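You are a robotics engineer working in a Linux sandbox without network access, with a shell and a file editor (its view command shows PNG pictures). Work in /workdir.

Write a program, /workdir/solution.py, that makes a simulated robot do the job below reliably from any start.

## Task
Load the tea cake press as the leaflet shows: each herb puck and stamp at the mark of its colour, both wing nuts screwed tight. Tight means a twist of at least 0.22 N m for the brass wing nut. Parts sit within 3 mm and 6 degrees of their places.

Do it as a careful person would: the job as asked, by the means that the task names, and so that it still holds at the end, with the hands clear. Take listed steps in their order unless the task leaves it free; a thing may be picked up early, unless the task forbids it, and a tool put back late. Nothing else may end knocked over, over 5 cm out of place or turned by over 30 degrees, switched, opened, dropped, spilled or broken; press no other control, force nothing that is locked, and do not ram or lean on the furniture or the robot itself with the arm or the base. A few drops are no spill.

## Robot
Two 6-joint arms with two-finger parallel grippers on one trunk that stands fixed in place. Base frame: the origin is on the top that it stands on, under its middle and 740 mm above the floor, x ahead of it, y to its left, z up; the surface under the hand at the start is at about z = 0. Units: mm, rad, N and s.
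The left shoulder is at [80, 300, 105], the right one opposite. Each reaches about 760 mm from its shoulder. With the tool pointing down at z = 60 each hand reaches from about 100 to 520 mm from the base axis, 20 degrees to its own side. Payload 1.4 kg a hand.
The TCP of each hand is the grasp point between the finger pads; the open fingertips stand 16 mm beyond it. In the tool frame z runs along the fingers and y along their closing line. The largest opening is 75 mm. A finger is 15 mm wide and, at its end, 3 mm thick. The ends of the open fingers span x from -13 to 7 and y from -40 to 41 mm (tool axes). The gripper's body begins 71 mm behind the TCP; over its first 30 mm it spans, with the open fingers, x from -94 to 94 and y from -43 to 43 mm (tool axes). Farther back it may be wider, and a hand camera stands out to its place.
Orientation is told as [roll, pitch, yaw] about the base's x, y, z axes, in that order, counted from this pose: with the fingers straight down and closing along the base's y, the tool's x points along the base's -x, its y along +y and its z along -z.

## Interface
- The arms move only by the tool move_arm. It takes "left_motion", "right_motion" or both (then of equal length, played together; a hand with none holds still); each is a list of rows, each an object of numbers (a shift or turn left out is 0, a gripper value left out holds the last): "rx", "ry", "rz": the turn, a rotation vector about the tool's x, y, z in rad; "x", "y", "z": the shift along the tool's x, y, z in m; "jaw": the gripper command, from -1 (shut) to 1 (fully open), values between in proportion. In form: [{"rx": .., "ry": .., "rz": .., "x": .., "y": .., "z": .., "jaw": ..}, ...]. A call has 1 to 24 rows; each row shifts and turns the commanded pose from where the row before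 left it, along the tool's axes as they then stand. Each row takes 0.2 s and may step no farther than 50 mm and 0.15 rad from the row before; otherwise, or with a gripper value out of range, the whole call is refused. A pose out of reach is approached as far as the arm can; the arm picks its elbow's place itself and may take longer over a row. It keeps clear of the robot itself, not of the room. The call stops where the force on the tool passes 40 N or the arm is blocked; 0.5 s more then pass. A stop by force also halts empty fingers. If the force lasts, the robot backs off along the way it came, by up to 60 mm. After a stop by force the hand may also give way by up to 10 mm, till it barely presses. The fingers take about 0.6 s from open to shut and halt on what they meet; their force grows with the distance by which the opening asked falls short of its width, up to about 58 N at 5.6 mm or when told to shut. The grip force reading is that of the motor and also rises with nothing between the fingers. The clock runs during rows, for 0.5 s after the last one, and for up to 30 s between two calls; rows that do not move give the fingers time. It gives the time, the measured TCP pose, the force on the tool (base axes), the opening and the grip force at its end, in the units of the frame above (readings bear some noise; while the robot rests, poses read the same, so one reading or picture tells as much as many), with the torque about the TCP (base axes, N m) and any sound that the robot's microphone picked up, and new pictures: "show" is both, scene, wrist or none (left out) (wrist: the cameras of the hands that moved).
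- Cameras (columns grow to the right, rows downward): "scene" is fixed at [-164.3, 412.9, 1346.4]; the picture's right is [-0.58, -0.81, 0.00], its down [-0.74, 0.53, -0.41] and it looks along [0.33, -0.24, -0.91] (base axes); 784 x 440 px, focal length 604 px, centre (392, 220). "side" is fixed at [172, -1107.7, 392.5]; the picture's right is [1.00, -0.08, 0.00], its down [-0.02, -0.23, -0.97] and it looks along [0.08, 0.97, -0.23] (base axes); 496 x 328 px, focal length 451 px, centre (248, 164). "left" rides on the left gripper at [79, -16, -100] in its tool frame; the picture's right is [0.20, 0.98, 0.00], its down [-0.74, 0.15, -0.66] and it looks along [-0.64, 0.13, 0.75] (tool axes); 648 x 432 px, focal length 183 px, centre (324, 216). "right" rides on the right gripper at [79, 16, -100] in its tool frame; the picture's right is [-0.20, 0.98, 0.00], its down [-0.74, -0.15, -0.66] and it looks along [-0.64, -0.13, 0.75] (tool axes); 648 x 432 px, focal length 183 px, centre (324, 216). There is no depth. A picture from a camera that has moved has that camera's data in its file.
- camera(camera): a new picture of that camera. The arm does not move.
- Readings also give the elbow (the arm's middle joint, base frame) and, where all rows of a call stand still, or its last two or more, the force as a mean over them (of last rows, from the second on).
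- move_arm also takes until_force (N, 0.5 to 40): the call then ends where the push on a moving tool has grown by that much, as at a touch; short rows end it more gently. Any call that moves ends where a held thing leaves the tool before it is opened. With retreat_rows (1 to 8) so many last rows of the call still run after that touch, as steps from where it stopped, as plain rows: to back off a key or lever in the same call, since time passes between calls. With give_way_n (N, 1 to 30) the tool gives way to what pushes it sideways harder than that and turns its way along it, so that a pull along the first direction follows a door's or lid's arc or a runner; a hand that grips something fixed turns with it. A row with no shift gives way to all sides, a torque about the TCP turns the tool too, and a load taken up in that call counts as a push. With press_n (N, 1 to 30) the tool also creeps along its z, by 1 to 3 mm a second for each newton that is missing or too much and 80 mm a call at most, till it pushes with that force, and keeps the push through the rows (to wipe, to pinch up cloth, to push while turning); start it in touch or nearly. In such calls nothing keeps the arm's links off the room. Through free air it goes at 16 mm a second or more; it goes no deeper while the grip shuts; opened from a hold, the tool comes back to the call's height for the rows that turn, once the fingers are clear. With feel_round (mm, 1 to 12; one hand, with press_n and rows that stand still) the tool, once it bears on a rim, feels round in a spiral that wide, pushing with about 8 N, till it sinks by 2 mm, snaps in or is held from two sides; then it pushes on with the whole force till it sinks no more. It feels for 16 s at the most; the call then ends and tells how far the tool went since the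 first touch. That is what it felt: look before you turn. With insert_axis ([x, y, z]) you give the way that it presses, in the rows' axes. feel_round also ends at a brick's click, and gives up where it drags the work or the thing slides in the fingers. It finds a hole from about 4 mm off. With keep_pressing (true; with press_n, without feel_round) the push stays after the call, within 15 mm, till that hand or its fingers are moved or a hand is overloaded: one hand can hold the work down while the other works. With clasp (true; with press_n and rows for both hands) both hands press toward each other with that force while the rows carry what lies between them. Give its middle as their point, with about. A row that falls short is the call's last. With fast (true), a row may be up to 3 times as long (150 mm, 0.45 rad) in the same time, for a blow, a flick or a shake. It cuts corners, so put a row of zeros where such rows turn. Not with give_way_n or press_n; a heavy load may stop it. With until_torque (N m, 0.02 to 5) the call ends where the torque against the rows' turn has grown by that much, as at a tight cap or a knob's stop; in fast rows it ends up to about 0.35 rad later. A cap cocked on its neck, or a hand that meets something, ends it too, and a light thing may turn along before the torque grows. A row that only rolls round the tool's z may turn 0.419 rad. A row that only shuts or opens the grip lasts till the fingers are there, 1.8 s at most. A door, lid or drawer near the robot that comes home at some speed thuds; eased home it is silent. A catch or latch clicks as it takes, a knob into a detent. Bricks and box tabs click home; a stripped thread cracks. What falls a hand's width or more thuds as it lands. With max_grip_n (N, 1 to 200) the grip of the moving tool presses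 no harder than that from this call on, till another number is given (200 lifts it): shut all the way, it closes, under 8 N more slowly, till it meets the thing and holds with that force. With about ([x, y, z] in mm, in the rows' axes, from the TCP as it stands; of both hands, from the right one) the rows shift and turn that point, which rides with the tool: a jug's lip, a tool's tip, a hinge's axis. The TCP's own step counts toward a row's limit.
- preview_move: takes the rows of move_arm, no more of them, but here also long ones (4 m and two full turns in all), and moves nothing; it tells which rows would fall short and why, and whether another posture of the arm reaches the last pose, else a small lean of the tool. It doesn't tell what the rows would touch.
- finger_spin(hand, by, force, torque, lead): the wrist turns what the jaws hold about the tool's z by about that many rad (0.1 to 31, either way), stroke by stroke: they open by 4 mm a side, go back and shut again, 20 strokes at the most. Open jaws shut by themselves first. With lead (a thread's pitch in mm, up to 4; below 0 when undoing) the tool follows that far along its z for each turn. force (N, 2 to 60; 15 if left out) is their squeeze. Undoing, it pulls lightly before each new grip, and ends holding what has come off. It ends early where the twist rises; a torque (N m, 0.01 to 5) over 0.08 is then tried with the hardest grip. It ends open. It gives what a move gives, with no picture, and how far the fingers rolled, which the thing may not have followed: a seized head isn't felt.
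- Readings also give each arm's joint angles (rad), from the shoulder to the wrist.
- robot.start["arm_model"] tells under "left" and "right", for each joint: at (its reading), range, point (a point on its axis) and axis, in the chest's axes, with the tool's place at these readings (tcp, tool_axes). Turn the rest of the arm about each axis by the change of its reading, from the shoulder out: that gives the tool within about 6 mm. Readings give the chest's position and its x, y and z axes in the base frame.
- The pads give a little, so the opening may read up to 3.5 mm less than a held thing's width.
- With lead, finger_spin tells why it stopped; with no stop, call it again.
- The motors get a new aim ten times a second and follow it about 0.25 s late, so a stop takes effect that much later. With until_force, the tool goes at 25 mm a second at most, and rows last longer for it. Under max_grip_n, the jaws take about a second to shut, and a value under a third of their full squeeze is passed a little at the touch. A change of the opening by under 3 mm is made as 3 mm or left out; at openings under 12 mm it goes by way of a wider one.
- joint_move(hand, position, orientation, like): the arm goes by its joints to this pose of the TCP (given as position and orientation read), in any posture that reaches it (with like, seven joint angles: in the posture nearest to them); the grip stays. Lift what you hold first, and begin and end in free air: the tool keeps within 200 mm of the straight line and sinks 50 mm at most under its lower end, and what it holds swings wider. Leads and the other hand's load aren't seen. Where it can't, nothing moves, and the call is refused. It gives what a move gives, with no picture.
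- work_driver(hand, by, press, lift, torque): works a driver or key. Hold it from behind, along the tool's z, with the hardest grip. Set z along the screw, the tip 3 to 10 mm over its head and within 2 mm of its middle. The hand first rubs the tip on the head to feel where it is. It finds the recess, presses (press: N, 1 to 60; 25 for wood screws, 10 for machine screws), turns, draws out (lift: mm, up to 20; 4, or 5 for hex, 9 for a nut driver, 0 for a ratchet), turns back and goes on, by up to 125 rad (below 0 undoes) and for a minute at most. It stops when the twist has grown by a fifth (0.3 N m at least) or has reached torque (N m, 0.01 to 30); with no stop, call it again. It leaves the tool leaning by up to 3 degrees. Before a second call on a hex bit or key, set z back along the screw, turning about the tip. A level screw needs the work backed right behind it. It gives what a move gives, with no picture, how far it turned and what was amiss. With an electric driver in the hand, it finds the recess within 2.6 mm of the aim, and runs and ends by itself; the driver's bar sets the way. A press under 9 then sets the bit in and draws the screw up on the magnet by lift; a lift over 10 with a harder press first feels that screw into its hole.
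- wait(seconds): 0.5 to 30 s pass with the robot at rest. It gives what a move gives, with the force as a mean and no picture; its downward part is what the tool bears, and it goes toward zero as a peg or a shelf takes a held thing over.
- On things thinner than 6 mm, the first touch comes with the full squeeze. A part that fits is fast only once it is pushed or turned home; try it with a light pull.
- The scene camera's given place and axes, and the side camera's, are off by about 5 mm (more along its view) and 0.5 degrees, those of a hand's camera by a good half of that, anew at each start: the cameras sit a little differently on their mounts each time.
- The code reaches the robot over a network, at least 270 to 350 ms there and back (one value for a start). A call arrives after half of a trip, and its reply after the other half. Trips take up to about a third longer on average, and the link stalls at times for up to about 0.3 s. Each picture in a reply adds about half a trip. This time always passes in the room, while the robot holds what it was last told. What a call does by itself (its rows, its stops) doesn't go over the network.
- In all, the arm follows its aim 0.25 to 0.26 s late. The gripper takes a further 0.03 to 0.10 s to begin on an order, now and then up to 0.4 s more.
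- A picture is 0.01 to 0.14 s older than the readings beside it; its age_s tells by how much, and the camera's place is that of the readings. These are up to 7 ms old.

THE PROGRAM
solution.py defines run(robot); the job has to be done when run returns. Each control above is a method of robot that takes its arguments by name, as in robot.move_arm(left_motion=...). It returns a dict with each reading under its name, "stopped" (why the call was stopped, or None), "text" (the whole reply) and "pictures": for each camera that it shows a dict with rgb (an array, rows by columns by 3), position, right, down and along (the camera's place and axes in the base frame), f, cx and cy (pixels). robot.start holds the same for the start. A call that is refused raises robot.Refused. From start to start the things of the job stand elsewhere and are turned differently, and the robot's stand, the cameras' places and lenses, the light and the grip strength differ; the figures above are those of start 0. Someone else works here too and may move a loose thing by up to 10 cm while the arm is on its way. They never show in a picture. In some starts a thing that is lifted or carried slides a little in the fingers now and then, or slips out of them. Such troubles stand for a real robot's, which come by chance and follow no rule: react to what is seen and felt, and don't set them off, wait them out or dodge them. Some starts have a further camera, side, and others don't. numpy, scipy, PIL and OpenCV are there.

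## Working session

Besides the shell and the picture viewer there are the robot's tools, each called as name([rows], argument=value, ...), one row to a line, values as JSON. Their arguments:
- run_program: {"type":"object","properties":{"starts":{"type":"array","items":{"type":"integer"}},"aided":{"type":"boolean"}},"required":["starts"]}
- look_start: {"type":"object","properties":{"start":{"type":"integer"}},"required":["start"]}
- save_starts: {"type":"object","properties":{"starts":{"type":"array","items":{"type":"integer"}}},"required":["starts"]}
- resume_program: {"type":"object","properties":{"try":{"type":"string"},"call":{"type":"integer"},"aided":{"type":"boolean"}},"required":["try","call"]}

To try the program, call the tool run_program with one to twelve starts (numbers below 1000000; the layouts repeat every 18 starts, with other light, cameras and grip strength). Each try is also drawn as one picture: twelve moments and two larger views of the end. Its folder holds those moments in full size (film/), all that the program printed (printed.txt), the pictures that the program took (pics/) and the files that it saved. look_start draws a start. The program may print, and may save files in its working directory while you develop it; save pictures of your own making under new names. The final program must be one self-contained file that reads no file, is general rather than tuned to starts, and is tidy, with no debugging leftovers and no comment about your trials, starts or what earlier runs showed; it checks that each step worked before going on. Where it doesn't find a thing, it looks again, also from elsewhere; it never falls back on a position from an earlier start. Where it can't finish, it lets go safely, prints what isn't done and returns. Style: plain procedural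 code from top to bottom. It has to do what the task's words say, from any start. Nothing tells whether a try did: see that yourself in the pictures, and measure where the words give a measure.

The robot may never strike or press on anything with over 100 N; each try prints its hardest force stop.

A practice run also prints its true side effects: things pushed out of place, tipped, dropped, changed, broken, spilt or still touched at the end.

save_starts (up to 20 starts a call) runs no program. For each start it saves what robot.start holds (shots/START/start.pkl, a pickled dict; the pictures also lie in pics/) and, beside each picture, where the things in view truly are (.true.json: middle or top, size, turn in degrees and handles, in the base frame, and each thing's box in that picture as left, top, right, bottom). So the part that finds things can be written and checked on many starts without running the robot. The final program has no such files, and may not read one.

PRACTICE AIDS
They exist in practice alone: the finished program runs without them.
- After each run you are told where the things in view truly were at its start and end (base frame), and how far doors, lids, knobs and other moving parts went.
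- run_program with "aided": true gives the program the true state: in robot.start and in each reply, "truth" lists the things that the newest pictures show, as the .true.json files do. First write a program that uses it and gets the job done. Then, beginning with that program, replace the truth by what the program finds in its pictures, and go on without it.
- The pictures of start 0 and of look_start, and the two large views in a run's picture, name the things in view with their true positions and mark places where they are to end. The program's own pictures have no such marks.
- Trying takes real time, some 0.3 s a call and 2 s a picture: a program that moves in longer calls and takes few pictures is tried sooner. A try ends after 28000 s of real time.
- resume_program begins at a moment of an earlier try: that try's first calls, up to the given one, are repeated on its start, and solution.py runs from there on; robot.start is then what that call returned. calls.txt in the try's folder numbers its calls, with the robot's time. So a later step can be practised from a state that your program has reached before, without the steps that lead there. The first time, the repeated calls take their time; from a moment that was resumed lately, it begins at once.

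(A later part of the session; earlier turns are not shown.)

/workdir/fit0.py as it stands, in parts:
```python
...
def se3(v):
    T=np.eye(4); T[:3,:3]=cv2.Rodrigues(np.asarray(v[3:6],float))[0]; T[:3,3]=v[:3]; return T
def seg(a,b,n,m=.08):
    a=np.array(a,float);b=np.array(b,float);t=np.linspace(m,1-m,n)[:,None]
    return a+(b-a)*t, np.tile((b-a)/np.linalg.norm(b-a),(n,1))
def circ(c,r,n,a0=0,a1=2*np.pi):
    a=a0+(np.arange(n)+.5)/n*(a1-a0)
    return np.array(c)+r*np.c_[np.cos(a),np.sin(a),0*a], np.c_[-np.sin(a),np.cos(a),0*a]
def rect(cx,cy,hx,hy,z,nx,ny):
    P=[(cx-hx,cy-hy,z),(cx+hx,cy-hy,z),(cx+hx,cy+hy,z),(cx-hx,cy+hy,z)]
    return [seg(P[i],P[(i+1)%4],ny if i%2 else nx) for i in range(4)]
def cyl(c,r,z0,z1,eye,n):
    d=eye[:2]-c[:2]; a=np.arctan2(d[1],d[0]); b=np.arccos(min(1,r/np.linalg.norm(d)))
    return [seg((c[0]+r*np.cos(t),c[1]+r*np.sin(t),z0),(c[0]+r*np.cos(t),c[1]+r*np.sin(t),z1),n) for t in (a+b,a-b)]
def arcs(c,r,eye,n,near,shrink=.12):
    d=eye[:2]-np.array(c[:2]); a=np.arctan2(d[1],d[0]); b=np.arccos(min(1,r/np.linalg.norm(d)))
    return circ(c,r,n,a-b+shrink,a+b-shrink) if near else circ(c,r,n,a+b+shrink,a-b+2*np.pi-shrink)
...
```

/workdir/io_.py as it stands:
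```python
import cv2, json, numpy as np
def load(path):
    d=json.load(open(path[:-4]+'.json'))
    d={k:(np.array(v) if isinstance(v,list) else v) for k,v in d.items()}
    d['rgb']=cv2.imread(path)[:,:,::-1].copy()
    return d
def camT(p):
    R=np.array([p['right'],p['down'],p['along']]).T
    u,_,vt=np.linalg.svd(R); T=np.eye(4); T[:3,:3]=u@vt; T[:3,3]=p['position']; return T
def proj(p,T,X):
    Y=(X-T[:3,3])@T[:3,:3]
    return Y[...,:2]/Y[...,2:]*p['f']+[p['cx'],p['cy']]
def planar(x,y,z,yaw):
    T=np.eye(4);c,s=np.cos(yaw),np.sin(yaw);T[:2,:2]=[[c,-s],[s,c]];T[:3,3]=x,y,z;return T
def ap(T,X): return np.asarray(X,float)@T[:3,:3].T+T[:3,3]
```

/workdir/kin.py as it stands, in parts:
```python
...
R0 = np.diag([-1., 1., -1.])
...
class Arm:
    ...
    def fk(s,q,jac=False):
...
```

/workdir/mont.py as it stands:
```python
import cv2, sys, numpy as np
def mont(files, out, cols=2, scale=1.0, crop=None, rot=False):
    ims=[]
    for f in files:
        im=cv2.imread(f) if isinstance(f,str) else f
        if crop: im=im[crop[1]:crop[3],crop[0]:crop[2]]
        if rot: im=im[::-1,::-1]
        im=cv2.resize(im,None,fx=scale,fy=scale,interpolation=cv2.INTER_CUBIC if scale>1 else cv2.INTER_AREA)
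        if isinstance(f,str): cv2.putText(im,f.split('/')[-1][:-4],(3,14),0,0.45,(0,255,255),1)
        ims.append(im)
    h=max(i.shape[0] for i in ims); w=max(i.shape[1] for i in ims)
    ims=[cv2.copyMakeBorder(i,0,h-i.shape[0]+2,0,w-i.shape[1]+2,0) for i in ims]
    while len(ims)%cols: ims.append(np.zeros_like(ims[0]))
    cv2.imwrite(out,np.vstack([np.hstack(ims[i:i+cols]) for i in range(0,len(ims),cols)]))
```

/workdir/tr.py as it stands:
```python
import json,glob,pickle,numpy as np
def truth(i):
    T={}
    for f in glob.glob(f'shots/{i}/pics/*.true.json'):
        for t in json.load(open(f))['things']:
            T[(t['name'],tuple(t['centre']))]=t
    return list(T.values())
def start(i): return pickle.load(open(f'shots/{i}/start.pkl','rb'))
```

run_program(starts=[7,11,14], aided=true)

```text
start 7: the program ran to its end; ended at 63 s after 26 calls; force stops 0; side effects: none; picture: runs/004_start7/film.png
truly, at the start (base frame, mm): press bed middle [311.0, 202.0, 59.0], turned 18.0 degrees; mould ring middle [236.0, 539.0, 25.0], turned -81.0 degrees; hawthorn puck middle [326.0, 357.0, 16.0], turned 52.0 degrees; red stamp middle [365.0, -97.0, 27.0], turned 67.0 degrees; mould ring middle [249.0, 457.0, 25.0], turned -81.0 degrees; chrysanthemum puck middle [298.0, 533.0, 16.0], turned -26.0 degrees; yellow stamp middle [376.0, -184.0, 27.0], turned -119.0 degrees; mould ring middle [263.0, 376.0, 25.0], turned -81.0 degrees; mint puck middle [320.0, 469.0, 16.0], turned -81.0 degrees; green stamp middle [369.0, -1.0, 27.0], turned -7.0 degrees; press beam middle [381.0, 479.0, 15.0], turned -81.0 degrees; black collar middle [263.0, -219.0, 7.0], turned 56.0 degrees; black collar middle [329.0, -39.0, 15.0], turned -94.0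 degrees; brass wing nut middle [274.0, 4.0, 20.0], turned 90.0 degrees; brass wing nut middle [275.0, -138.0, 20.0], turned 2.0 degrees; mould board middle [309.0, 467.0, 6.0], turned -81.0 degrees
truly, at the end (base frame, mm): press bed middle [311.0, 202.0, 59.0], turned 18.0 degrees; mould ring middle [236.0, 539.0, 25.0], turned -81.0 degrees; hawthorn puck middle [326.0, 357.0, 16.0], turned 52.0 degrees; red stamp middle [365.0, -97.0, 27.0], turned 67.0 degrees; mould ring middle [275.0, 443.0, 25.0], turned -80.0 degrees; chrysanthemum puck middle [298.0, 533.0, 16.0], turned -26.0 degrees; yellow stamp middle [376.0, -184.0, 27.0], turned -119.0 degrees; mould ring middle [263.0, 376.0, 25.0], turned -81.0 degrees; mint puck middle [320.0, 469.0, 16.0], turned -81.0 degrees; green stamp middle [369.0, -1.0, 27.0], turned -7.0 degrees; press beam middle [381.0, 479.0, 15.0], turned -81.0 degrees; black collar middle [263.0, -219.0, 7.0], turned 56.0 degrees; black collar middle [329.0, -39.0, 15.0], turned -94.0 degrees; brass wing nut middle [274.0, 4.0, 20.0], turned 90.0 degrees; brass wing nut middle [275.0, -138.0, 20.0], turned 2.0 degrees; stamp board middle [318.0, -66.0, 6.0], turned -98.0 degrees

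start 11: the program ran to its end; ended at 63 s after 27 calls; force stops 0; side effects: none; picture: runs/004_start11/film.png
truly, at the start (base frame, mm): press bed middle [171.0, 103.0, 59.0], turned 179.0 degrees; mould ring middle [208.0, 464.0, 25.0], turned -101.0 degrees; hawthorn puck middle [247.0, 287.0, 16.0], turned -101.0 degrees; red stamp middle [286.0, -140.0, 27.0], turned -98.0 degrees; mould ring middle [202.0, 400.0, 25.0], turned 154.0 degrees; chrysanthemum puck middle [278.0, 450.0, 16.0], turned -101.0 degrees; yellow stamp middle [304.0, -202.0, 27.0], turned 108.0 degrees; mould ring middle [177.0, 300.0, 25.0], turned -101.0 degrees; mint puck middle [262.0, 369.0, 16.0], turned -101.0 degrees; green stamp middle [306.0, -44.0, 27.0], turned -18.0 degrees; press beam middle [323.0, 357.0, 15.0], turned -101.0 degrees; black collar middle [156.0, -145.0, 15.0], turned -50.0 degrees; black collar middle [245.0, -234.0, 15.0], turned -67.0 degrees; brass wing nut middle [202.0, -83.0, 20.0], turned -139.0 degrees; brass wing nut middle [144.0, -269.0, 14.0], turned 36.0 degrees; press leaflet middle [503.0, -133.0, 133.0], turned -91.0 degrees
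truly, at the end (base frame, mm): press bed middle [171.0, 103.0, 59.0], turned 179.0 degrees; mould ring middle [208.0, 464.0, 25.0], turned -101.0 degrees; hawthorn puck middle [247.0, 287.0, 16.0], turned -101.0 degrees; red stamp middle [286.0, -140.0, 27.0], turned -98.0 degrees; mould ring middle [202.0, 400.0, 25.0], turned 154.0 degrees; chrysanthemum puck middle [278.0, 450.0, 16.0], turned -101.0 degrees; yellow stamp middle [304.0, -202.0, 27.0], turned 108.0 degrees; mould ring middle [177.0, 300.0, 25.0], turned -101.0 degrees; mint puck middle [262.0, 369.0, 16.0], turned -101.0 degrees; green stamp middle [306.0, -44.0, 27.0], turned -18.0 degrees; press beam middle [323.0, 357.0, 15.0], turned -101.0 degrees; black collar middle [156.0, -145.0, 15.0], turned -50.0 degrees; black collar middle [245.0, -234.0, 15.0], turned -67.0 degrees; brass wing nut middle [202.0, -83.0, 20.0], turned -139.0 degrees; brass wing nut middle [144.0, -269.0, 14.0], turned 36.0 degrees; stamp board middle [237.0, -133.0, 6.0], turned -98.0 degrees
22 [ 144. -269.   88.] None ["right hand out of reach, approached as far as the arm can: row 6 (row 6: the arm would meet the robot's body; short by 17.0 mm and 0.052 rad)"]
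27 [200. 480. 165.] None ['left hand out of reach, approached as far as the arm can: row 1 (row 1: joint 6 at its end (1 is at the shoulder); short by 9.0 mm and 0.105 rad)']

start 14: the program ran to its end; ended at 62 s after 27 calls; force stops 0; side effects: none; picture: runs/004_start14/film.png
truly, at the start (base frame, mm): press bed middle [235.0, 133.0, 59.0], turned 95.0 degrees; mould ring middle [189.0, 543.0, 25.0], turned 19.0 degrees; hawthorn puck middle [300.0, 374.0, 16.0], turned -76.0 degrees; red stamp middle [279.0, -196.0, 27.0], turned -140.0 degrees; mould ring middle [212.0, 438.0, 25.0], turned -76.0 degrees; chrysanthemum puck middle [261.0, 536.0, 16.0], turned -76.0 degrees; yellow stamp middle [295.0, -261.0, 27.0], turned 155.0 degrees; mould ring middle [231.0, 358.0, 25.0], turned -76.0 degrees; mint puck middle [265.0, 475.0, 16.0], turned -6.0 degrees; green stamp middle [305.0, -56.0, 27.0], turned -45.0 degrees; press beam middle [341.0, 470.0, 15.0], turned -76.0 degrees; black collar middle [172.0, -159.0, 15.0], turned 149.0 degrees; black collar middle [173.0, -203.0, 15.0], turned 120.0 degrees; brass wing nut middle [231.0, -34.0, 20.0], turned -56.0 degrees; brass wing nut middle [228.0, -225.0, 20.0], turned 95.0 degrees; mould board middle [270.0, 452.0, 6.0], turned -76.0 degrees
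truly, at the end (base frame, mm): press bed middle [235.0, 133.0, 59.0], turned 95.0 degrees; mould ring middle [189.0, 543.0, 25.0], turned 19.0 degrees; hawthorn puck middle [300.0, 374.0, 16.0], turned -76.0 degrees; red stamp middle [279.0, -196.0, 27.0], turned -140.0 degrees; mould ring middle [212.0, 438.0, 25.0], turned -76.0 degrees; chrysanthemum puck middle [261.0, 536.0, 16.0], turned -76.0 degrees; yellow stamp middle [295.0, -261.0, 27.0], turned 155.0 degrees; mould ring middle [231.0, 358.0, 25.0], turned -76.0 degrees; mint puck middle [265.0, 475.0, 16.0], turned -6.0 degrees; green stamp middle [305.0, -56.0, 27.0], turned -45.0 degrees; press beam middle [341.0, 470.0, 15.0], turned -76.0 degrees; black collar middle [172.0, -159.0, 15.0], turned 149.0 degrees; black collar middle [173.0, -203.0, 15.0], turned 120.0 degrees; brass wing nut middle [231.0, -34.0, 20.0], turned -56.0 degrees; brass wing nut middle [228.0, -225.0, 20.0], turned 95.0 degrees; stamp board middle [248.0, -153.0, 6.0], turned -88.0 degrees
```

```bash
cd /workdir; python3 -c "
from mont import *
import glob
a=[]
for s in (7,11,14):
    a+=[sorted(glob.glob(f'runs/004_start{s}/pics/*left.png'))[1],sorted(glob.glob(f'runs/004_start{s}/pics/*right.png'))[1]]
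mont(a,'v/a.png',2,1,crop=(0,0,648,260))
a=sorted(glob.glob(f'runs/004_start11/pics/*right.png'))[-2:]
mont([cv2.imread('v/a.png')[:,:650],cv2.imread('v/a.png')[:,650:]],'v/a.png',2)
mont(a,'v/b.png',2,1,crop=(0,0,648,260))
cv2.imwrite('v/a.png',np.vstack([cv2.imread('v/a.png')[:,:1300],cv2.imread('v/b.png')[:,:1300]]))
"
```

```text
(no output)
```

View /workdir/v/a.png

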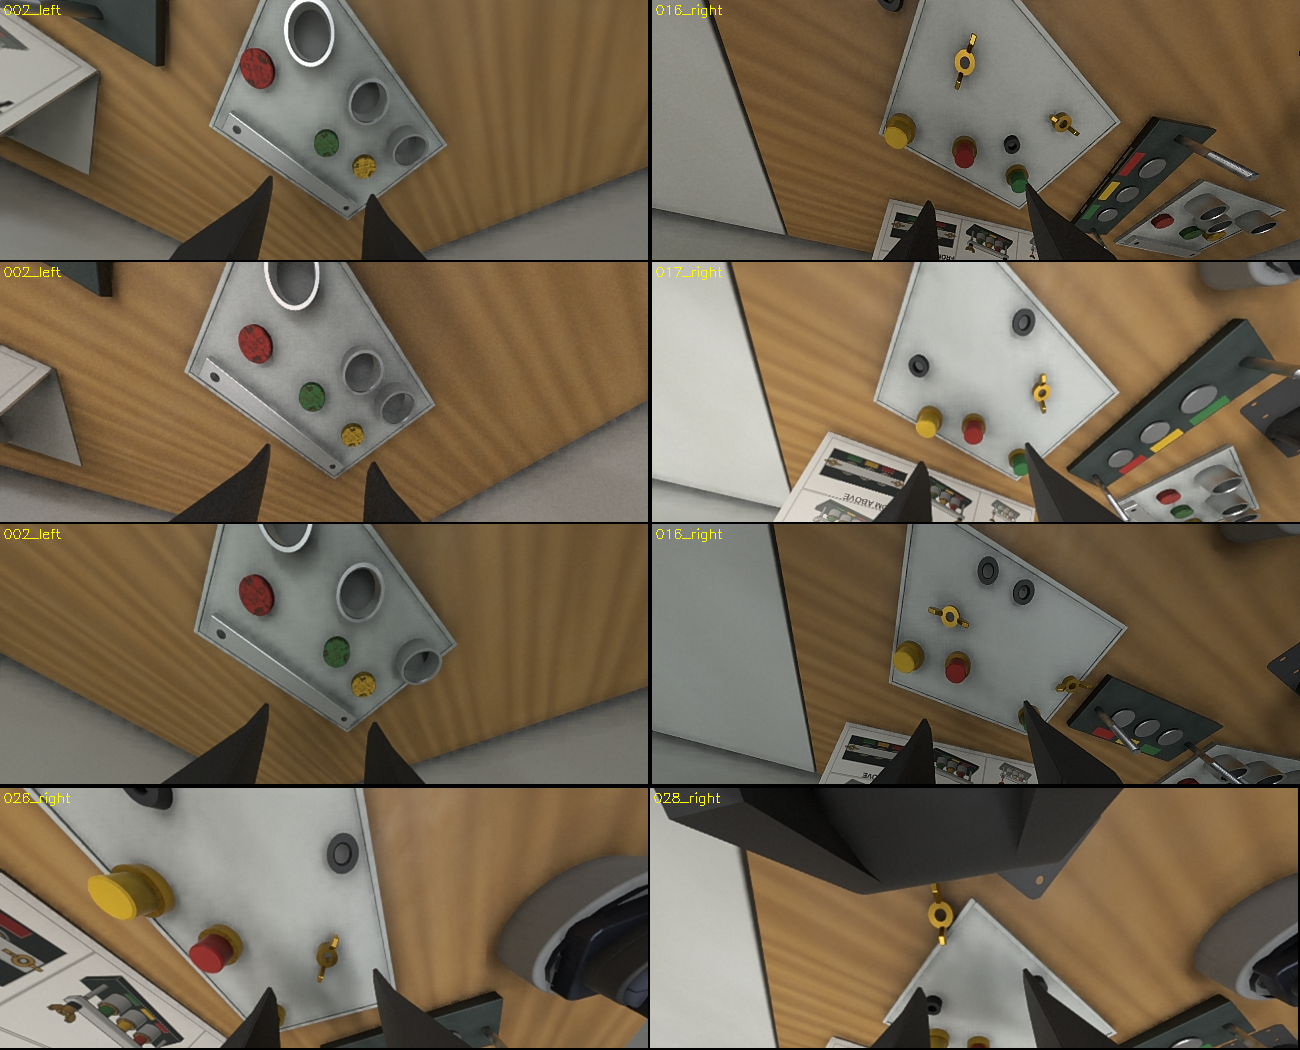

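```bash
cd /workdir; python3 -c "
from io_ import *
from kin import *
import pickle
for run in ('002_start0','004_start7','004_start11','004_start14'):
  log=pickle.load(open(f'runs/{run}/log.pkl','rb'))
  for h in ('left','right'):
    M=[];E=[]; A=Arm(log[0],h)
    for s in log:
        if h not in s['pictures']: continue
        p=s['pictures'][h]; T=np.eye(4); T[:3,:3]=Rot.from_euler('xyz',s[h+'_orientation']).as_matrix()@R0; T[:3,3]=s[h+'_position']
        C=np.linalg.inv(T)@camT(p); M.append(np.r_[C[:3,3],np.degrees(Rot.from_matrix(C[:3,:3]).as_euler('xyz'))])
        E.append(np.r_[A.fk(np.array(s[h+'_joint angles'])[J])[0]-T[:3,3],p['age_s']])
    print(run,h,np.round(np.mean(M,0),2),np.round(np.std(M,0),2),'fk',np.round(np.mean(E,0),2),np.round(np.std(E,0),2))
"
python3 -c "
from io_ import *
from tr import *
for i in (0,1,3,5,8,11,14,15,16):
  s=start(i); p=s['pictures']['scene']; T=camT(p); im=p['rgb'].astype(float)
  mx=im.max(2);mn=im.min(2); g=((mx-mn)<.25*mx)&(mx>70)&(mx<245)
  w=np.median(im[g]/im[g].mean(1)[:,None],0); o=f'{i} wb {np.round(w,2)}'
  im=im/w
  wood=(im[...,0]>1.2*im[...,1])&(im[...,1]>1.2*im[...,2])&(mx>60)
  c=im[wood]; o+=f' wood R/G {np.percentile(c[:,0]/c[:,1],[1,50,99]).round(2)} B/G {np.percentile(c[:,2]/c[:,1],[1,50,99]).round(2)}'
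  for t in truth(i):
    if t['name'] in('red stamp','green stamp','yellow stamp'):
        uv=proj(p,T,np.array([*t['centre'][:2],40.])).astype(int); c=im[uv[1],uv[0]]; o+=f' {t[\"name\"][0]} {c[0]/c[1]:.2f} {c[2]/c[1]:.2f}'
  print(o)
"
```

```text
002_start0 left [ 7.9390e+01 -1.7510e+01 -1.0008e+02 -4.0990e+01  4.0000e-02  7.8290e+01] [0.16 0.21 0.12 0.04 0.03 0.03] fk [-0.17 -0.06 -0.13  0.04] [0.33 0.27 0.09 0.01]
002_start0 right [ 7.7990e+01  1.6890e+01 -9.8270e+01 -4.0970e+01 -1.0000e-02  1.0174e+02] [0.45 0.05 0.17 0.03 0.01 0.03] fk [0.19 0.07 0.07 0.04] [0.09 0.18 0.17 0.01]
004_start7 left [  79.09  -15.82 -100.11  -41.06    0.     78.24] [0.33 0.45 0.11 0.03 0.03 0.03] fk [ 0.12 -0.08  0.06  0.04] [0.27 0.2  0.27 0.01]
004_start7 right [ 7.8660e+01  1.5640e+01 -9.8880e+01 -4.1080e+01  2.0000e-02  1.0167e+02] [0.31 0.18 0.11 0.03 0.05 0.04] fk [ 0.11 -0.11  0.02  0.03] [0.21 0.25 0.27 0.01]
004_start11 left [ 7.9390e+01 -1.6630e+01 -1.0004e+02 -4.0990e+01 -5.0000e-02  7.8260e+01] [0.54 0.41 0.15 0.07 0.04 0.05] fk [-0.1   0.09  0.05  0.03] [0.26 0.17 0.17 0.01]
004_start11 right [ 7.8210e+01  1.5720e+01 -9.8710e+01 -4.0940e+01 -3.0000e-02  1.0167e+02] [0.28 0.37 0.15 0.05 0.04 0.04] fk [ 0.1  -0.13  0.01  0.02] [0.18 0.18 0.2  0.01]
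004_start14 left [ 7.8810e+01 -1.7240e+01 -1.0013e+02 -4.0990e+01 -3.0000e-02  7.8300e+01] [0.61 0.66 0.17 0.04 0.05 0.03] fk [0.01 0.01 0.04 0.04] [0.18 0.16 0.27 0.01]
004_start14 right [ 7.798e+01  1.693e+01 -9.820e+01 -4.101e+01 -5.000e-02  1.017e+02] [0.38 0.32 0.19 0.03 0.03 0.04] fk [-0.08  0.03  0.03  0.04] [0.2  0.31 0.2  0.01]
0 wb [1.01 1.   0.98] wood R/G [1.22 1.29 1.36] B/G [0.59 0.67 0.78] r 2.63 0.96 y 1.21 0.30 g 0.57 0.63
1 wb [0.99 1.03 0.98] wood R/G [1.22 1.28 1.33] B/G [0.63 0.7  0.79] r 1.11 1.00 y 1.04 0.91 g 0.91 0.94
3 wb [0.97 1.02 1.01] wood R/G [1.21 1.29 1.36] B/G [0.6  0.68 0.78] r 2.66 0.95 y 1.22 0.37 g 0.60 0.65
5 wb [0.98 1.   1.02] wood R/G [1.2  1.26 1.32] B/G [0.63 0.7  0.79] r 1.96 1.02 y 1.19 0.49 g 0.73 0.77
8 wb [0.97 1.01 1.01] wood R/G [1.21 1.28 1.35] B/G [0.61 0.69 0.79] r 2.02 0.98 y 1.22 0.40 g 0.64 0.69
11 wb [1.01 1.01 0.98] wood R/G [1.22 1.3  1.35] B/G [0.6  0.66 0.78] r 2.79 0.96 y 1.24 0.31 g 0.59 0.64
14 wb [1.02 1.02 0.95] wood R/G [1.21 1.29 1.34] B/G [0.62 0.68 0.79] r 1.58 0.96 y 1.12 0.71 g 0.86 0.72
15 wb [0.98 0.99 1.02] wood R/G [1.21 1.29 1.36] B/G [0.59 0.68 0.79] r 2.72 0.93 y 1.24 0.32 g 0.60 0.65
16 wb [0.99 0.99 1.02] wood R/G [1.21 1.27 1.33] B/G [0.65 0.7  0.8 ] r 2.25 0.99 y 1.21 0.42 g 0.68 0.74
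```

```bash
cd /workdir; cat > geo1.py <<'EOF'
# offline measuring of the parts' sizes
import cv2, numpy as np, pickle, sys
from fit0 import se3, seg, circ, rect, cyl, arcs
from io_ import *
from scipy.spatial import ConvexHull
from scipy.optimize import least_squares
import kin
GAM=float(sys.argv[1]) if len(sys.argv)>1 and __name__=='__main__' else 1.0
def hull(v):
    return np.unique(np.round(ConvexHull(np.array(v,float)).equations,5),axis=0)
def prism(x,y,r,z0,z1):
    a=np.arange(16)*np.pi/8
    return np.vstack([np.c_[np.cos(a),np.sin(a),0*a,-r-x*np.cos(a)-y*np.sin(a)],[0,0,1,-z1],[0,0,-1,z0]])
def box(x0,x1,y0,y1,z0,z1): return np.array([[1,0,0,-x1],[-1,0,0,x0],[0,1,0,-y1],[0,-1,0,y0],[0,0,1,-z1],[0,0,-1,z0]],float)
def hidden(X,eye,S,grow):
    a=X@S[:,:3].T+S[:,3]-grow; b=S[:,:3]@eye+S[:,3]-grow
    with np.errstate(all='ignore'): t=a/(a-b)
    ti=np.where((a>0)&(b<=0),t,0).max(1); to=np.where((a<=0)&(b>0),t,1).min(1)
    return (ti<to)&~((a>0)&(b>0)).any(1)
def grip(gap):
    S=[box(-94,12,-48,48,-200,-62)]
    for s in(-1,1):
        S.append(hull([(x,s*(gap/2+y),z) for x,y,z in[(7,0,16),(7,3,16),(1,0,16),(1,3,16),(7,0,-70),(7,26,-70),(7,24,-55),(-70,0,-70),(-70,26,-70),(-55,24,-55)]]))
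    return S
G=dict(h=12.,mx=54.,my=-36.,mw=20.,mh=8.,sx=54.,sr=17.,sz=18.,px=102.,pr=4.8,pz=110.,hw=48.,hl=120.,
  bl=135.,bw=100.,bh=11.,ro=22.,rh=34.,rc=19.3,ri=18.5,kr=17.5,kh=16.,dr=18.,dh=12.,nr=13.,nh=38.,cr=10.5,ch=14.,ci=5.8,ur=9.5,uh=16.,ui=4.6,el=118.,ew=14.,eh=14.,ex=102.,er=5.8)
def drum(r,z0,z1,eye,n):
    return [circ((0,0,z1),r,n),arcs((0,0,z0),r,eye,n//2,True)]+cyl(np.zeros(2),r,z0,z1,eye,4)
def slab(l,w,h,e0,n,m,both=False):
    L=[]
    for (a,b,near) in [((-l,-w),(l,-w),e0[1]<-w),((l,-w),(l,w),e0[0]>l),((l,w),(-l,w),e0[1]>w),((-l,w),(-l,-w),e0[0]<-l)]:
        for z in ([0,h] if both and near else [0] if near else [h]):
            L.append(seg((*a,z),(*b,z),n if a[1]==b[1] else m,.04))
    return L
def model(kind,g,eye):
    L=[];C=[]
    if kind=='bed':
        C=slab(g['hl'],g['hw'],g['h'],eye,24,10)
        for k in (-1,0,1):
            L+=rect(k*g['mx'],g['my'],g['mw'],g['mh'],g['h'],6,3); L.append(circ((k*g['sx'],0,g['sz']),g['sr'],20))
        for k in (-1,1):
            c=np.array([k*g['px'],0]); L+=cyl(c,g['pr'],g['h']+8,g['pz'],eye,12); L.append(arcs((*c,g['pz']),g['pr'],eye,6,False))
    if kind=='board': C=slab(g['bl'],g['bw'],g['bh'],eye,30,22)
    if kind=='ring': L=[circ((0,0,g['rh']),g['ro'],32),circ((0,0,g['rh']),g['rc'],32),arcs((0,0,0),g['ri'],eye,12,False,.7)]
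    if kind=='puck': L=drum(g['kr'],0,g['kh'],eye,24)
    if kind=='stamp': L=drum(g['dr'],0,g['dh'],eye,24)+drum(g['nr'],g['dh'],g['nh'],eye,24)
    if kind=='collar': L=drum(g['cr'],0,g['ch'],eye,20)+[circ((0,0,g['ch']),g['ci'],12)]
    if kind=='nut': L=drum(g['ur'],0,g['uh'],eye,20)+[circ((0,0,g['uh']),g['ui'],12)]
    if kind=='beam': L=slab(g['el'],g['ew'],g['eh'],eye,24,4,True)+[circ((k*g['ex'],0,g['eh']),g['er'],12) for k in(-1,1)]
    X=np.vstack([l[0] for l in C+L]); D=np.vstack([l[1] for l in C+L])
    return X,D,np.arange(len(X))<sum(len(c[0]) for c in C)
SOL=dict(bed=[box(-120,120,-48,48,0,12),prism(102,0,5,0,110),prism(-102,0,5,0,110)],board=[box(-135,135,-100,100,0,8)],ring=[prism(0,0,22,0,34)],puck=[prism(0,0,17.5,0,16)],
  stamp=[prism(0,0,18,0,12),prism(0,0,13,12,38)],collar=[prism(0,0,10.5,0,14)],nut=[prism(0,0,9.5,0,16),box(9,24,-3,3,7,24),box(-24,-9,-3,3,7,24)],beam=[box(-118,118,-14,14,0,14)])
def prep(p):
    im=p['rgb'].astype(np.float32); p['img']=cv2.GaussianBlur(128*(im/128)**GAM,(0,0),.5)
def pj(p,T,X):
    Y=ap(T,X); return Y[:,:2]/np.maximum(Y[:,2:],1)*p['f']+[p['cx']-.5,p['cy']-.5]
def visible(p,kind,T,X,occ):
    uv=pj(p,T,X); H,W=p['rgb'].shape[:2]
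    ok=(uv[:,0]>3)&(uv[:,0]<W-4)&(uv[:,1]>3)&(uv[:,1]<H-4)&(ap(T,X)[:,2]>15)
    eye=np.linalg.inv(T)[:3,3]
    if kind!='ring':
        for S in SOL[kind]: ok&=~hidden(X,eye,S,-.9)
    else:
        t=(34-X[:,2])/(eye[2]-X[:,2]); ok&=(X[:,2]>30)|(np.linalg.norm(X[:,:2]+t[:,None]*(eye[:2]-X[:,:2]),axis=1)<17)
    for To,Ss in occ:
        Ti=np.linalg.inv(To); Y=ap(Ti@T,X)
        for S in Ss: ok&=~hidden(Y,Ti[:3,3],S,2)
    return ok
def search(p,T,X,D,C,L):
    uv=pj(p,T,X); t=pj(p,T,X+.1*D)-uv; t/=np.linalg.norm(t,axis=1)[:,None]+1e-9; n=np.c_[-t[:,1],t[:,0]]
    s=np.arange(-L-1,L+1.01,.25); prof=0
    for o in (-1,0,1):
        g=(uv[:,None]+s[None,:,None]*n[:,None]+o*t[:,None]).astype(np.float32)
        prof=prof+cv2.remap(p['img'],g[...,0],g[...,1],cv2.INTER_CUBIC,borderMode=cv2.BORDER_REPLICATE)/3
    d=prof[:,4:]-prof[:,:-4]; s=s[2:-2]
    gr=np.where(C[:,None],np.maximum(d[...,0]-d[...,2],0),np.linalg.norm(d,axis=2))
    w=gr*np.exp(-.5*(s/(L*.8))**2)
    w[:,1:-1]*=(gr[:,1:-1]>=gr[:,2:])&(gr[:,1:-1]>=gr[:,:-2]); w[:,0]=w[:,-1]=0
    k=np.clip(w.argmax(1),1,len(s)-2); i=np.arange(len(k)); a,b,c=gr[i,k-1],gr[i,k],gr[i,k+1]
    off=s[k]+.25*np.clip(.5*(a-c)/np.minimum(a-2*b+c,-1e-6),-1,1)
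    return uv+off[:,None]*n,n,w[i,k]>5
def fit(p,kind,T0,sig,Ls,occ,g=G):
    x=np.zeros(6); sig=np.array(sig,float)
    for L in Ls:
        T=T0@se3(x*sig); X,D,C=model(kind,g,np.linalg.inv(T)[:3,3]); v=visible(p,kind,T,X,occ)
        if L>5 and C.any(): v&=C
        if v.sum()<5: return T,0,0
        X,D,C=X[v],D[v],C[v]; q,n,ok=search(p,T,X,D,C,L)
        for it in range(4):
            f=lambda x:((pj(p,T0@se3(x*sig),X[ok])-q[ok])*n[ok]).sum(1)
            r=f(x); Jm=np.array([(f(x+1e-3*e)-r)/1e-3 for e in np.eye(6)]).T
            w=1/(1+(r/(L/4))**2)/.4**2
            x=x-np.linalg.solve(Jm.T@(w[:,None]*Jm)+np.eye(6),Jm.T@(w*r)+x)
    return T0@se3(x*sig),(np.abs(r)<.6).sum()/len(X),len(X)
def tool(r,h):
    T=np.eye(4); T[:3,:3]=kin.Rot.from_euler('xyz',r[h+'_orientation']).as_matrix()@kin.R0; T[:3,3]=r[h+'_position']; return T
def mount(h):
    s=1 if h=='left' else -1
    T=np.eye(4); T[:3,:3]=kin.Rot.from_euler('xyz',[-41.03,0,90-s*11.7],degrees=True).as_matrix(); T[:3,3]=[79,-16.2*s,-100 if s>0 else -98.6]; return T
def things(tr):
    return [(t['name'].split()[-1],t['name'],planar(*t['centre'][:2],max(0,t['foot_top_z'][0]),np.radians(t['yaw']))) for t in tr if t['name'].split()[-1] in SOL]
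if __name__=='__main__':
    import tr
    OB=[];CAL=[]
    for run,st in (('002_start0',0),('004_start7',7),('004_start11',11),('004_start14',14)):
        log=pickle.load(open(f'runs/{run}/log.pkl','rb'))
        boards={0:[(302,434,-81),(300,-171,-86)],7:[(309,467,-81),(318,-66,-98)],11:[(251,371,-101),(237,-133,-98)],14:[(270,452,-76),(248,-153,-88)]}[st]
        for i,r in enumerate(log):
            for h in('left','right'):
                if h not in r['pictures'] or i==0: continue
                p=r['pictures'][h]
                if p['rgb'].ndim<3: p['rgb']=cv2.imdecode(p['rgb'],1)
                prep(p)
                Tw=np.linalg.inv(tool(r,h)@mount(h))
                TH=[t for t in things(r['truth']) if t[0]!='board']+[('board','b%d'%k,planar(b[0],b[1],0,np.radians(b[2]))) for k,b in enumerate(boards)]
                k,nm,Tl=min([t for t in TH if t[0] in('bed','board')],key=lambda t:np.linalg.norm(t[2][:2,3]-r[h+'_position'][:2]))
                gocc=[(np.linalg.inv(mount(h)),grip(75))]
                occ=gocc+[(Tw@t[2],SOL[t[0]]) for t in TH if t[1]!=nm and t[0]!='board']
                T,s,n=fit(p,k,Tw@Tl,[15,15,10,.06,.06,.08],(22,14,8,4),occ)
                Tw=T@np.linalg.inv(Tl); occ=gocc+[(Tw@t[2],SOL[t[0]]) for t in TH if t[1]!=nm and t[0]!='board']
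                T,s,n=fit(p,k,T,[15,15,10,.06,.06,.08],(3,2,1.5),occ)
                o=f'{st} {i} {h} {nm} {s:.2f} {n}'
                if s>.6 and n>40:
                    Tw=T@np.linalg.inv(Tl); item=[(k,T,occ)]; CAL.append((st,h,nm,Tl,T,r[h+'_joint angles'],tool(r,h),log[0]['arm_model'],n))
                    for t in TH:
                        if t[0] in('bed','board') or np.linalg.norm((Tw@t[2])[:3,3])>(260 if t[0]=='beam' else 215): continue
                        occ=gocc+[(Tw@u[2],SOL[u[0]]) for u in TH if u is not t and u[0]!='board']
                        c=[fit(p,t[0],Tw@t[2]@se3([a,b,0,0,0,0]),[2,2,.01,1e-4,1e-4,.02],(2.5,2,1.5),occ) for a,b in((0,0),(2,0),(-2,0),(0,2),(0,-2))]
                        Tp,s,n=max(c,key=lambda c:c[1]*c[2]); o+=f' {t[0]}:{s:.2f}'
                        if s>.45 and n>25: item.append((t[0],Tp,occ))
                    OB.append((p,item))
                if len(sys.argv)>2: print(o)
    pickle.dump((OB,CAL),open('v/OB.pkl','wb'))
EOF
time python3 geo1.py 1 v | cut -c1-150 | awk 'NR%3==0'
```

```text
0 35 left press bed 0.30 214
0 39 left b0 0.96 49 ring:0.47 puck:0.68 ring:0.53 ring:0.64 puck:0.76 beam:0.68
0 43 right b1 1.00 65 stamp:0.76 collar:0.62 nut:0.47 nut:0.50
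7 2 left b0 1.00 87
7 5 left b0 1.00 71 puck:0.70 ring:0.58
7 8 left b0 1.00 49 ring:0.64
7 13 right b1 1.00 80
7 16 right b1 0.97 59 stamp:0.67 collar:0.89 nut:0.46
7 19 right b1 0.99 67 collar:0.92 nut:0.53 nut:0.54
7 23 left press bed 0.88 236
11 2 left b0 0.99 86
11 5 left b0 1.00 40
11 8 left b0 0.98 55 ring:0.70
11 13 right b1 1.00 79
11 16 right b1 1.00 67 stamp:0.60 collar:0.66 nut:0.00
11 19 right b1 1.00 52 collar:0.56 collar:0.88 nut:0.56
11 23 left press bed 0.88 212
14 2 left b0 1.00 75
14 5 left b0 1.00 53 puck:0.70 ring:0.62 ring:0.49 beam:0.67
14 8 left b0 0.98 54 ring:0.92
14 13 right b1 1.00 84
14 16 right b1 1.00 49 stamp:0.72 stamp:0.65 collar:0.00 collar:0.00 nut:0.51
14 19 right b1 1.00 50 collar:0.72
14 23 left press bed 0.85 213
real	0m9.021s
user	0m8.237s
sys	0m0.879s
```

```bash
cd /workdir; cat > geo2.py <<'EOF'
import geo1,sys
from geo1 import *
geo1.GAM=float(sys.argv[1])
OB,CAL=pickle.load(open('v/OB.pkl','rb'))
V,_=pickle.load(open('v/V1.pkl','rb'))
for i,v in enumerate(V):
    if i%21<9 or i>=42: OB.append((load(v[0]),[('bed',np.linalg.inv(v[2]),[(np.linalg.inv(mount('left')),grip(75))])]))
for p,_ in OB: prep(p)
g=dict(G); g['pz']=110.5
fixed=['bl','mx','bh','kh','nh','eh']+sys.argv[2:]
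keys=[k for k in g if k not in fixed]
for it,L in enumerate((2.5,2.5,2,2,1.5,1.5,1.5)):
    A=np.eye(len(keys))*.05; B=np.zeros(len(keys)); back=[]; RS={}
    for p,item in OB:
        M=[]
        for k,T,occ in item:
            eye=np.linalg.inv(T)[:3,3]; X,D,C=model(k,g,eye); v=np.flatnonzero(visible(p,k,T,X,occ)); q,n,ok=search(p,T,X[v],D[v],C[v],L); M.append((k,T,eye,v[ok],q[ok],n[ok]))
        T0=item[0][1]
        def poses(x):
            W=T0@se3(x[:6]*[1,1,1,.005,.005,.005])@np.linalg.inv(T0)
            return [W@m[1]@se3([x[3+3*j],x[4+3*j],0,0,0,x[5+3*j]*.005*(m[0]=='beam')] if j else np.zeros(6)) for j,m in enumerate(M)]
        def f(x,XX): return np.concatenate([((pj(p,T,X[m[3]])-m[4])*m[5]).sum(1) for T,m,X in zip(poses(x),M,XX)])
        nl=3+3*len(M); z=np.zeros(nl); XX=[model(m[0],g,m[2])[0] for m in M]; r=f(z,XX)
        Jl=np.array([(f(z+1e-3*e,XX)-r)/1e-3 for e in np.eye(nl)]).T
        Jg=np.array([(f(z,[model(m[0],{**g,k:g[k]+1e-3},m[2])[0] for m in M])-r)/1e-3 for k in keys]).T
        w=1/(1+(r/(L/4))**2)
        Hi=np.linalg.inv(Jl.T@(w[:,None]*Jl)+1e-3*np.eye(nl)); W=Jl.T@(w[:,None]*Jg); bl=Jl.T@(w*r)
        A+=Jg.T@(w[:,None]*Jg)-W.T@Hi@W; B+=Jg.T@(w*r)-W.T@Hi@bl; back.append((item,poses,Hi,W,bl,M,T0))
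        a=0
        for m in M: RS.setdefault(m[0],[]).extend(np.abs(r[a:a+len(m[3])])); a+=len(m[3])
    dg=-np.linalg.solve(A,B)
    for k,d in zip(keys,dg): g[k]+=d
    for item,_,Hi,W,bl,M,T0 in back:
        x=-Hi@(bl+W@dg)
        for j,T in enumerate(poses(x)): item[j]=(item[j][0],T,item[j][2])
print({k:round(float(v),2) for k,v in g.items()}); print({k:(len(v),round(float(np.median(v)),3)) for k,v in RS.items()})
if geo1.GAM==1:
  pickle.dump((OB,g),open('v/OB2.pkl','wb'))
EOF
(python3 geo2.py 1 > v/g1.txt &  python3 geo2.py 2.2 > v/g2.txt; wait); cat v/g1.txt v/g2.txt
```

```text
{'h': 9.11, 'mx': 54.0, 'my': -35.92, 'mw': 20.23, 'mh': 8.23, 'sx': 54.43, 'sr': 17.28, 'sz': 14.14, 'px': 102.91, 'pr': 4.87, 'pz': 108.42, 'hw': 47.92, 'hl': 118.89, 'bl': 135.0, 'bw': 99.95, 'bh': 11.0, 'ro': 22.75, 'rh': 33.2, 'rc': 19.76, 'ri': 18.57, 'kr': 17.21, 'kh': 16.0, 'dr': 17.69, 'dh': 15.11, 'nr': 13.37, 'nh': 38.0, 'cr': 11.01, 'ch': 13.56, 'ci': 6.39, 'ur': 10.52, 'uh': 13.93, 'ui': 4.95, 'el': 117.32, 'ew': 13.57, 'eh': 14.0, 'ex': 102.39, 'er': 5.42}
{'bed': (3869, 0.16), 'board': (3456, 0.099), 'ring': (1975, 0.097), 'puck': (674, 0.193), 'beam': (907, 0.252), 'stamp': (1275, 0.191), 'collar': (972, 0.092), 'nut': (515, 0.127)}
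{'h': 16.62, 'mx': 54.0, 'my': -35.98, 'mw': 20.07, 'mh': 8.07, 'sx': 53.92, 'sr': 16.86, 'sz': 22.5, 'px': 101.95, 'pr': 4.91, 'pz': 115.02, 'hw': 47.57, 'hl': 119.26, 'bl': 135.0, 'bw': 99.79, 'bh': 11.0, 'ro': 22.94, 'rh': 33.3, 'rc': 20.0, 'ri': 18.79, 'kr': 17.42, 'kh': 16.0, 'dr': 17.99, 'dh': 14.89, 'nr': 13.58, 'nh': 38.0, 'cr': 11.13, 'ch': 13.96, 'ci': 6.48, 'ur': 10.63, 'uh': 14.2, 'ui': 5.25, 'el': 118.4, 'ew': 13.64, 'eh': 14.0, 'ex': 103.36, 'er': 5.59}
{'bed': (6659, 0.1), 'board': (3253, 0.088), 'ring': (2013, 0.079), 'puck': (666, 0.205), 'beam': (927, 0.249), 'stamp': (1262, 0.198), 'collar': (923, 0.074), 'nut': (510, 0.106)}
```

```bash
cd /workdir; cat > geo3.py <<'EOF'
import geo1,sys
from geo1 import *
from mont import mont
geo1.GAM=2.2
def draw(p,T,X,s,pad=8):
    uv=pj(p,T,X); a=np.maximum(uv.min(0)-pad,0).astype(int); b=(uv.max(0)+pad).astype(int)
    im=cv2.resize((255*(p['rgb'][a[1]:b[1],a[0]:b[0],::-1]/255.)**.75).astype(np.uint8),None,fx=s,fy=s,interpolation=cv2.INTER_CUBIC)
    for u in (uv-a+.5)*s-.5: cv2.circle(im,tuple(np.int32(u*16)),16,(255,255,0),-1,cv2.LINE_AA,4)
    return im
OB,CAL=pickle.load(open('v/OB.pkl','rb'))
g=dict(G); g.update(h=12,sz=18,pz=110.5,ro=22.9,rc=20,ri=18.8,dh=15,nr=13.5,cr=11.1,ci=6.5,ur=10.6,uh=14,ui=5.2,er=5.6)
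import tr
for st,run in ((7,'004_start7'),(11,'004_start11'),(14,'004_start14')):
    log=pickle.load(open(f'runs/{run}/log.pkl','rb'))
    boards={7:[(309,467,-81),(318,-66,-98)],11:[(251,371,-101),(237,-133,-98)],14:[(270,452,-76),(248,-153,-88)]}[st]
    for r in log[-5:-1]:
        if 'left' not in r['pictures']: continue
        p=r['pictures']['left']; p['rgb']=cv2.imdecode(p['rgb'],1); prep(p)
        Tw=np.linalg.inv(tool(r,'left')@mount('left')); B=[t for t in things(r['truth']) if t[0]=='bed'][0][2]
        occ=[(np.linalg.inv(mount('left')),grip(75))]
        T,s,n=fit(p,'bed',Tw@B,[15,15,10,.06,.06,.08],(22,14,8,5,4,3,2,1.5),occ,g)
        T,s,n=fit(p,'bed',T,[15,15,10,.06,.06,.08],(3,2,1.5),occ,g)
        o=f'{st} {s:.2f}'
        for b in boards:
            Tb,s,n=fit(p,'board',T@np.linalg.inv(B)@planar(b[0],b[1],0,np.radians(b[2])),[15,15,15,1e-4,1e-4,.03],(12,8,4,2,1.5),occ+[(T,SOL['bed'])],g)
            o+=f' board z {(np.linalg.inv(T)@Tb)[2,3]:.1f} ({s:.2f},{n})'
        print(o)
best={}
for p,item in OB:
    prep(p)
    for k,T,occ in item[1:]:
        T,s,n=fit(p,k,T,[2,2,.01,1e-4,1e-4,.02],(2.5,2,1.5),occ,g)
        best.setdefault(k,[]).append((np.linalg.norm(T[:3,3])+(400 if n<(60 if k=='beam' else 40) else 0),p,T,occ))
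ims=[]
for k,sc in (('ring',3.5),('stamp',4),('collar',7),('nut',7),('puck',4)):
    for d,p,T,occ in sorted(best[k],key=lambda x:x[0])[1:7:4]:
        X=model(k,g,np.linalg.inv(T)[:3,3])[0]; ims.append(draw(p,T,X[visible(p,k,T,X,occ)],sc,16 if k=='nut' else 6)[:330,:330])
mont(ims,'v/a.png',5)
ims=[]
for d,p,T,occ in sorted(best['beam'],key=lambda x:x[0])[:2]:
    X=model('beam',g,np.linalg.inv(T)[:3,3])[0]; ims.append(draw(p,T,X[visible(p,'beam',T,X,occ)],3)[:400])
mont(ims,'v/b.png',1)
EOF
python3 geo3.py
```

```text
7 0.95 board z -8.4 (0.80,80) board z -9.2 (0.93,85)
7 0.94 board z -11.1 (0.97,68) board z -5.8 (0.30,10)
7 0.96 board z -2.1 (0.78,23) board z -3.5 (0.97,34)
11 0.97 board z -4.2 (0.89,37) board z -4.0 (0.93,41)
11 0.91 board z -9.5 (0.93,71) board z -9.6 (0.80,66)
11 0.98 board z -0.9 (1.00,7) board z -8.6 (0.90,72)
14 0.94 board z -3.0 (0.82,33) board z -11.7 (1.00,68)
14 0.96 board z -11.5 (0.85,59) board z -2.0 (0.97,33)
14 0.24 board z -0.0 (0.00,0) board z 7.3 (0.71,41)
```

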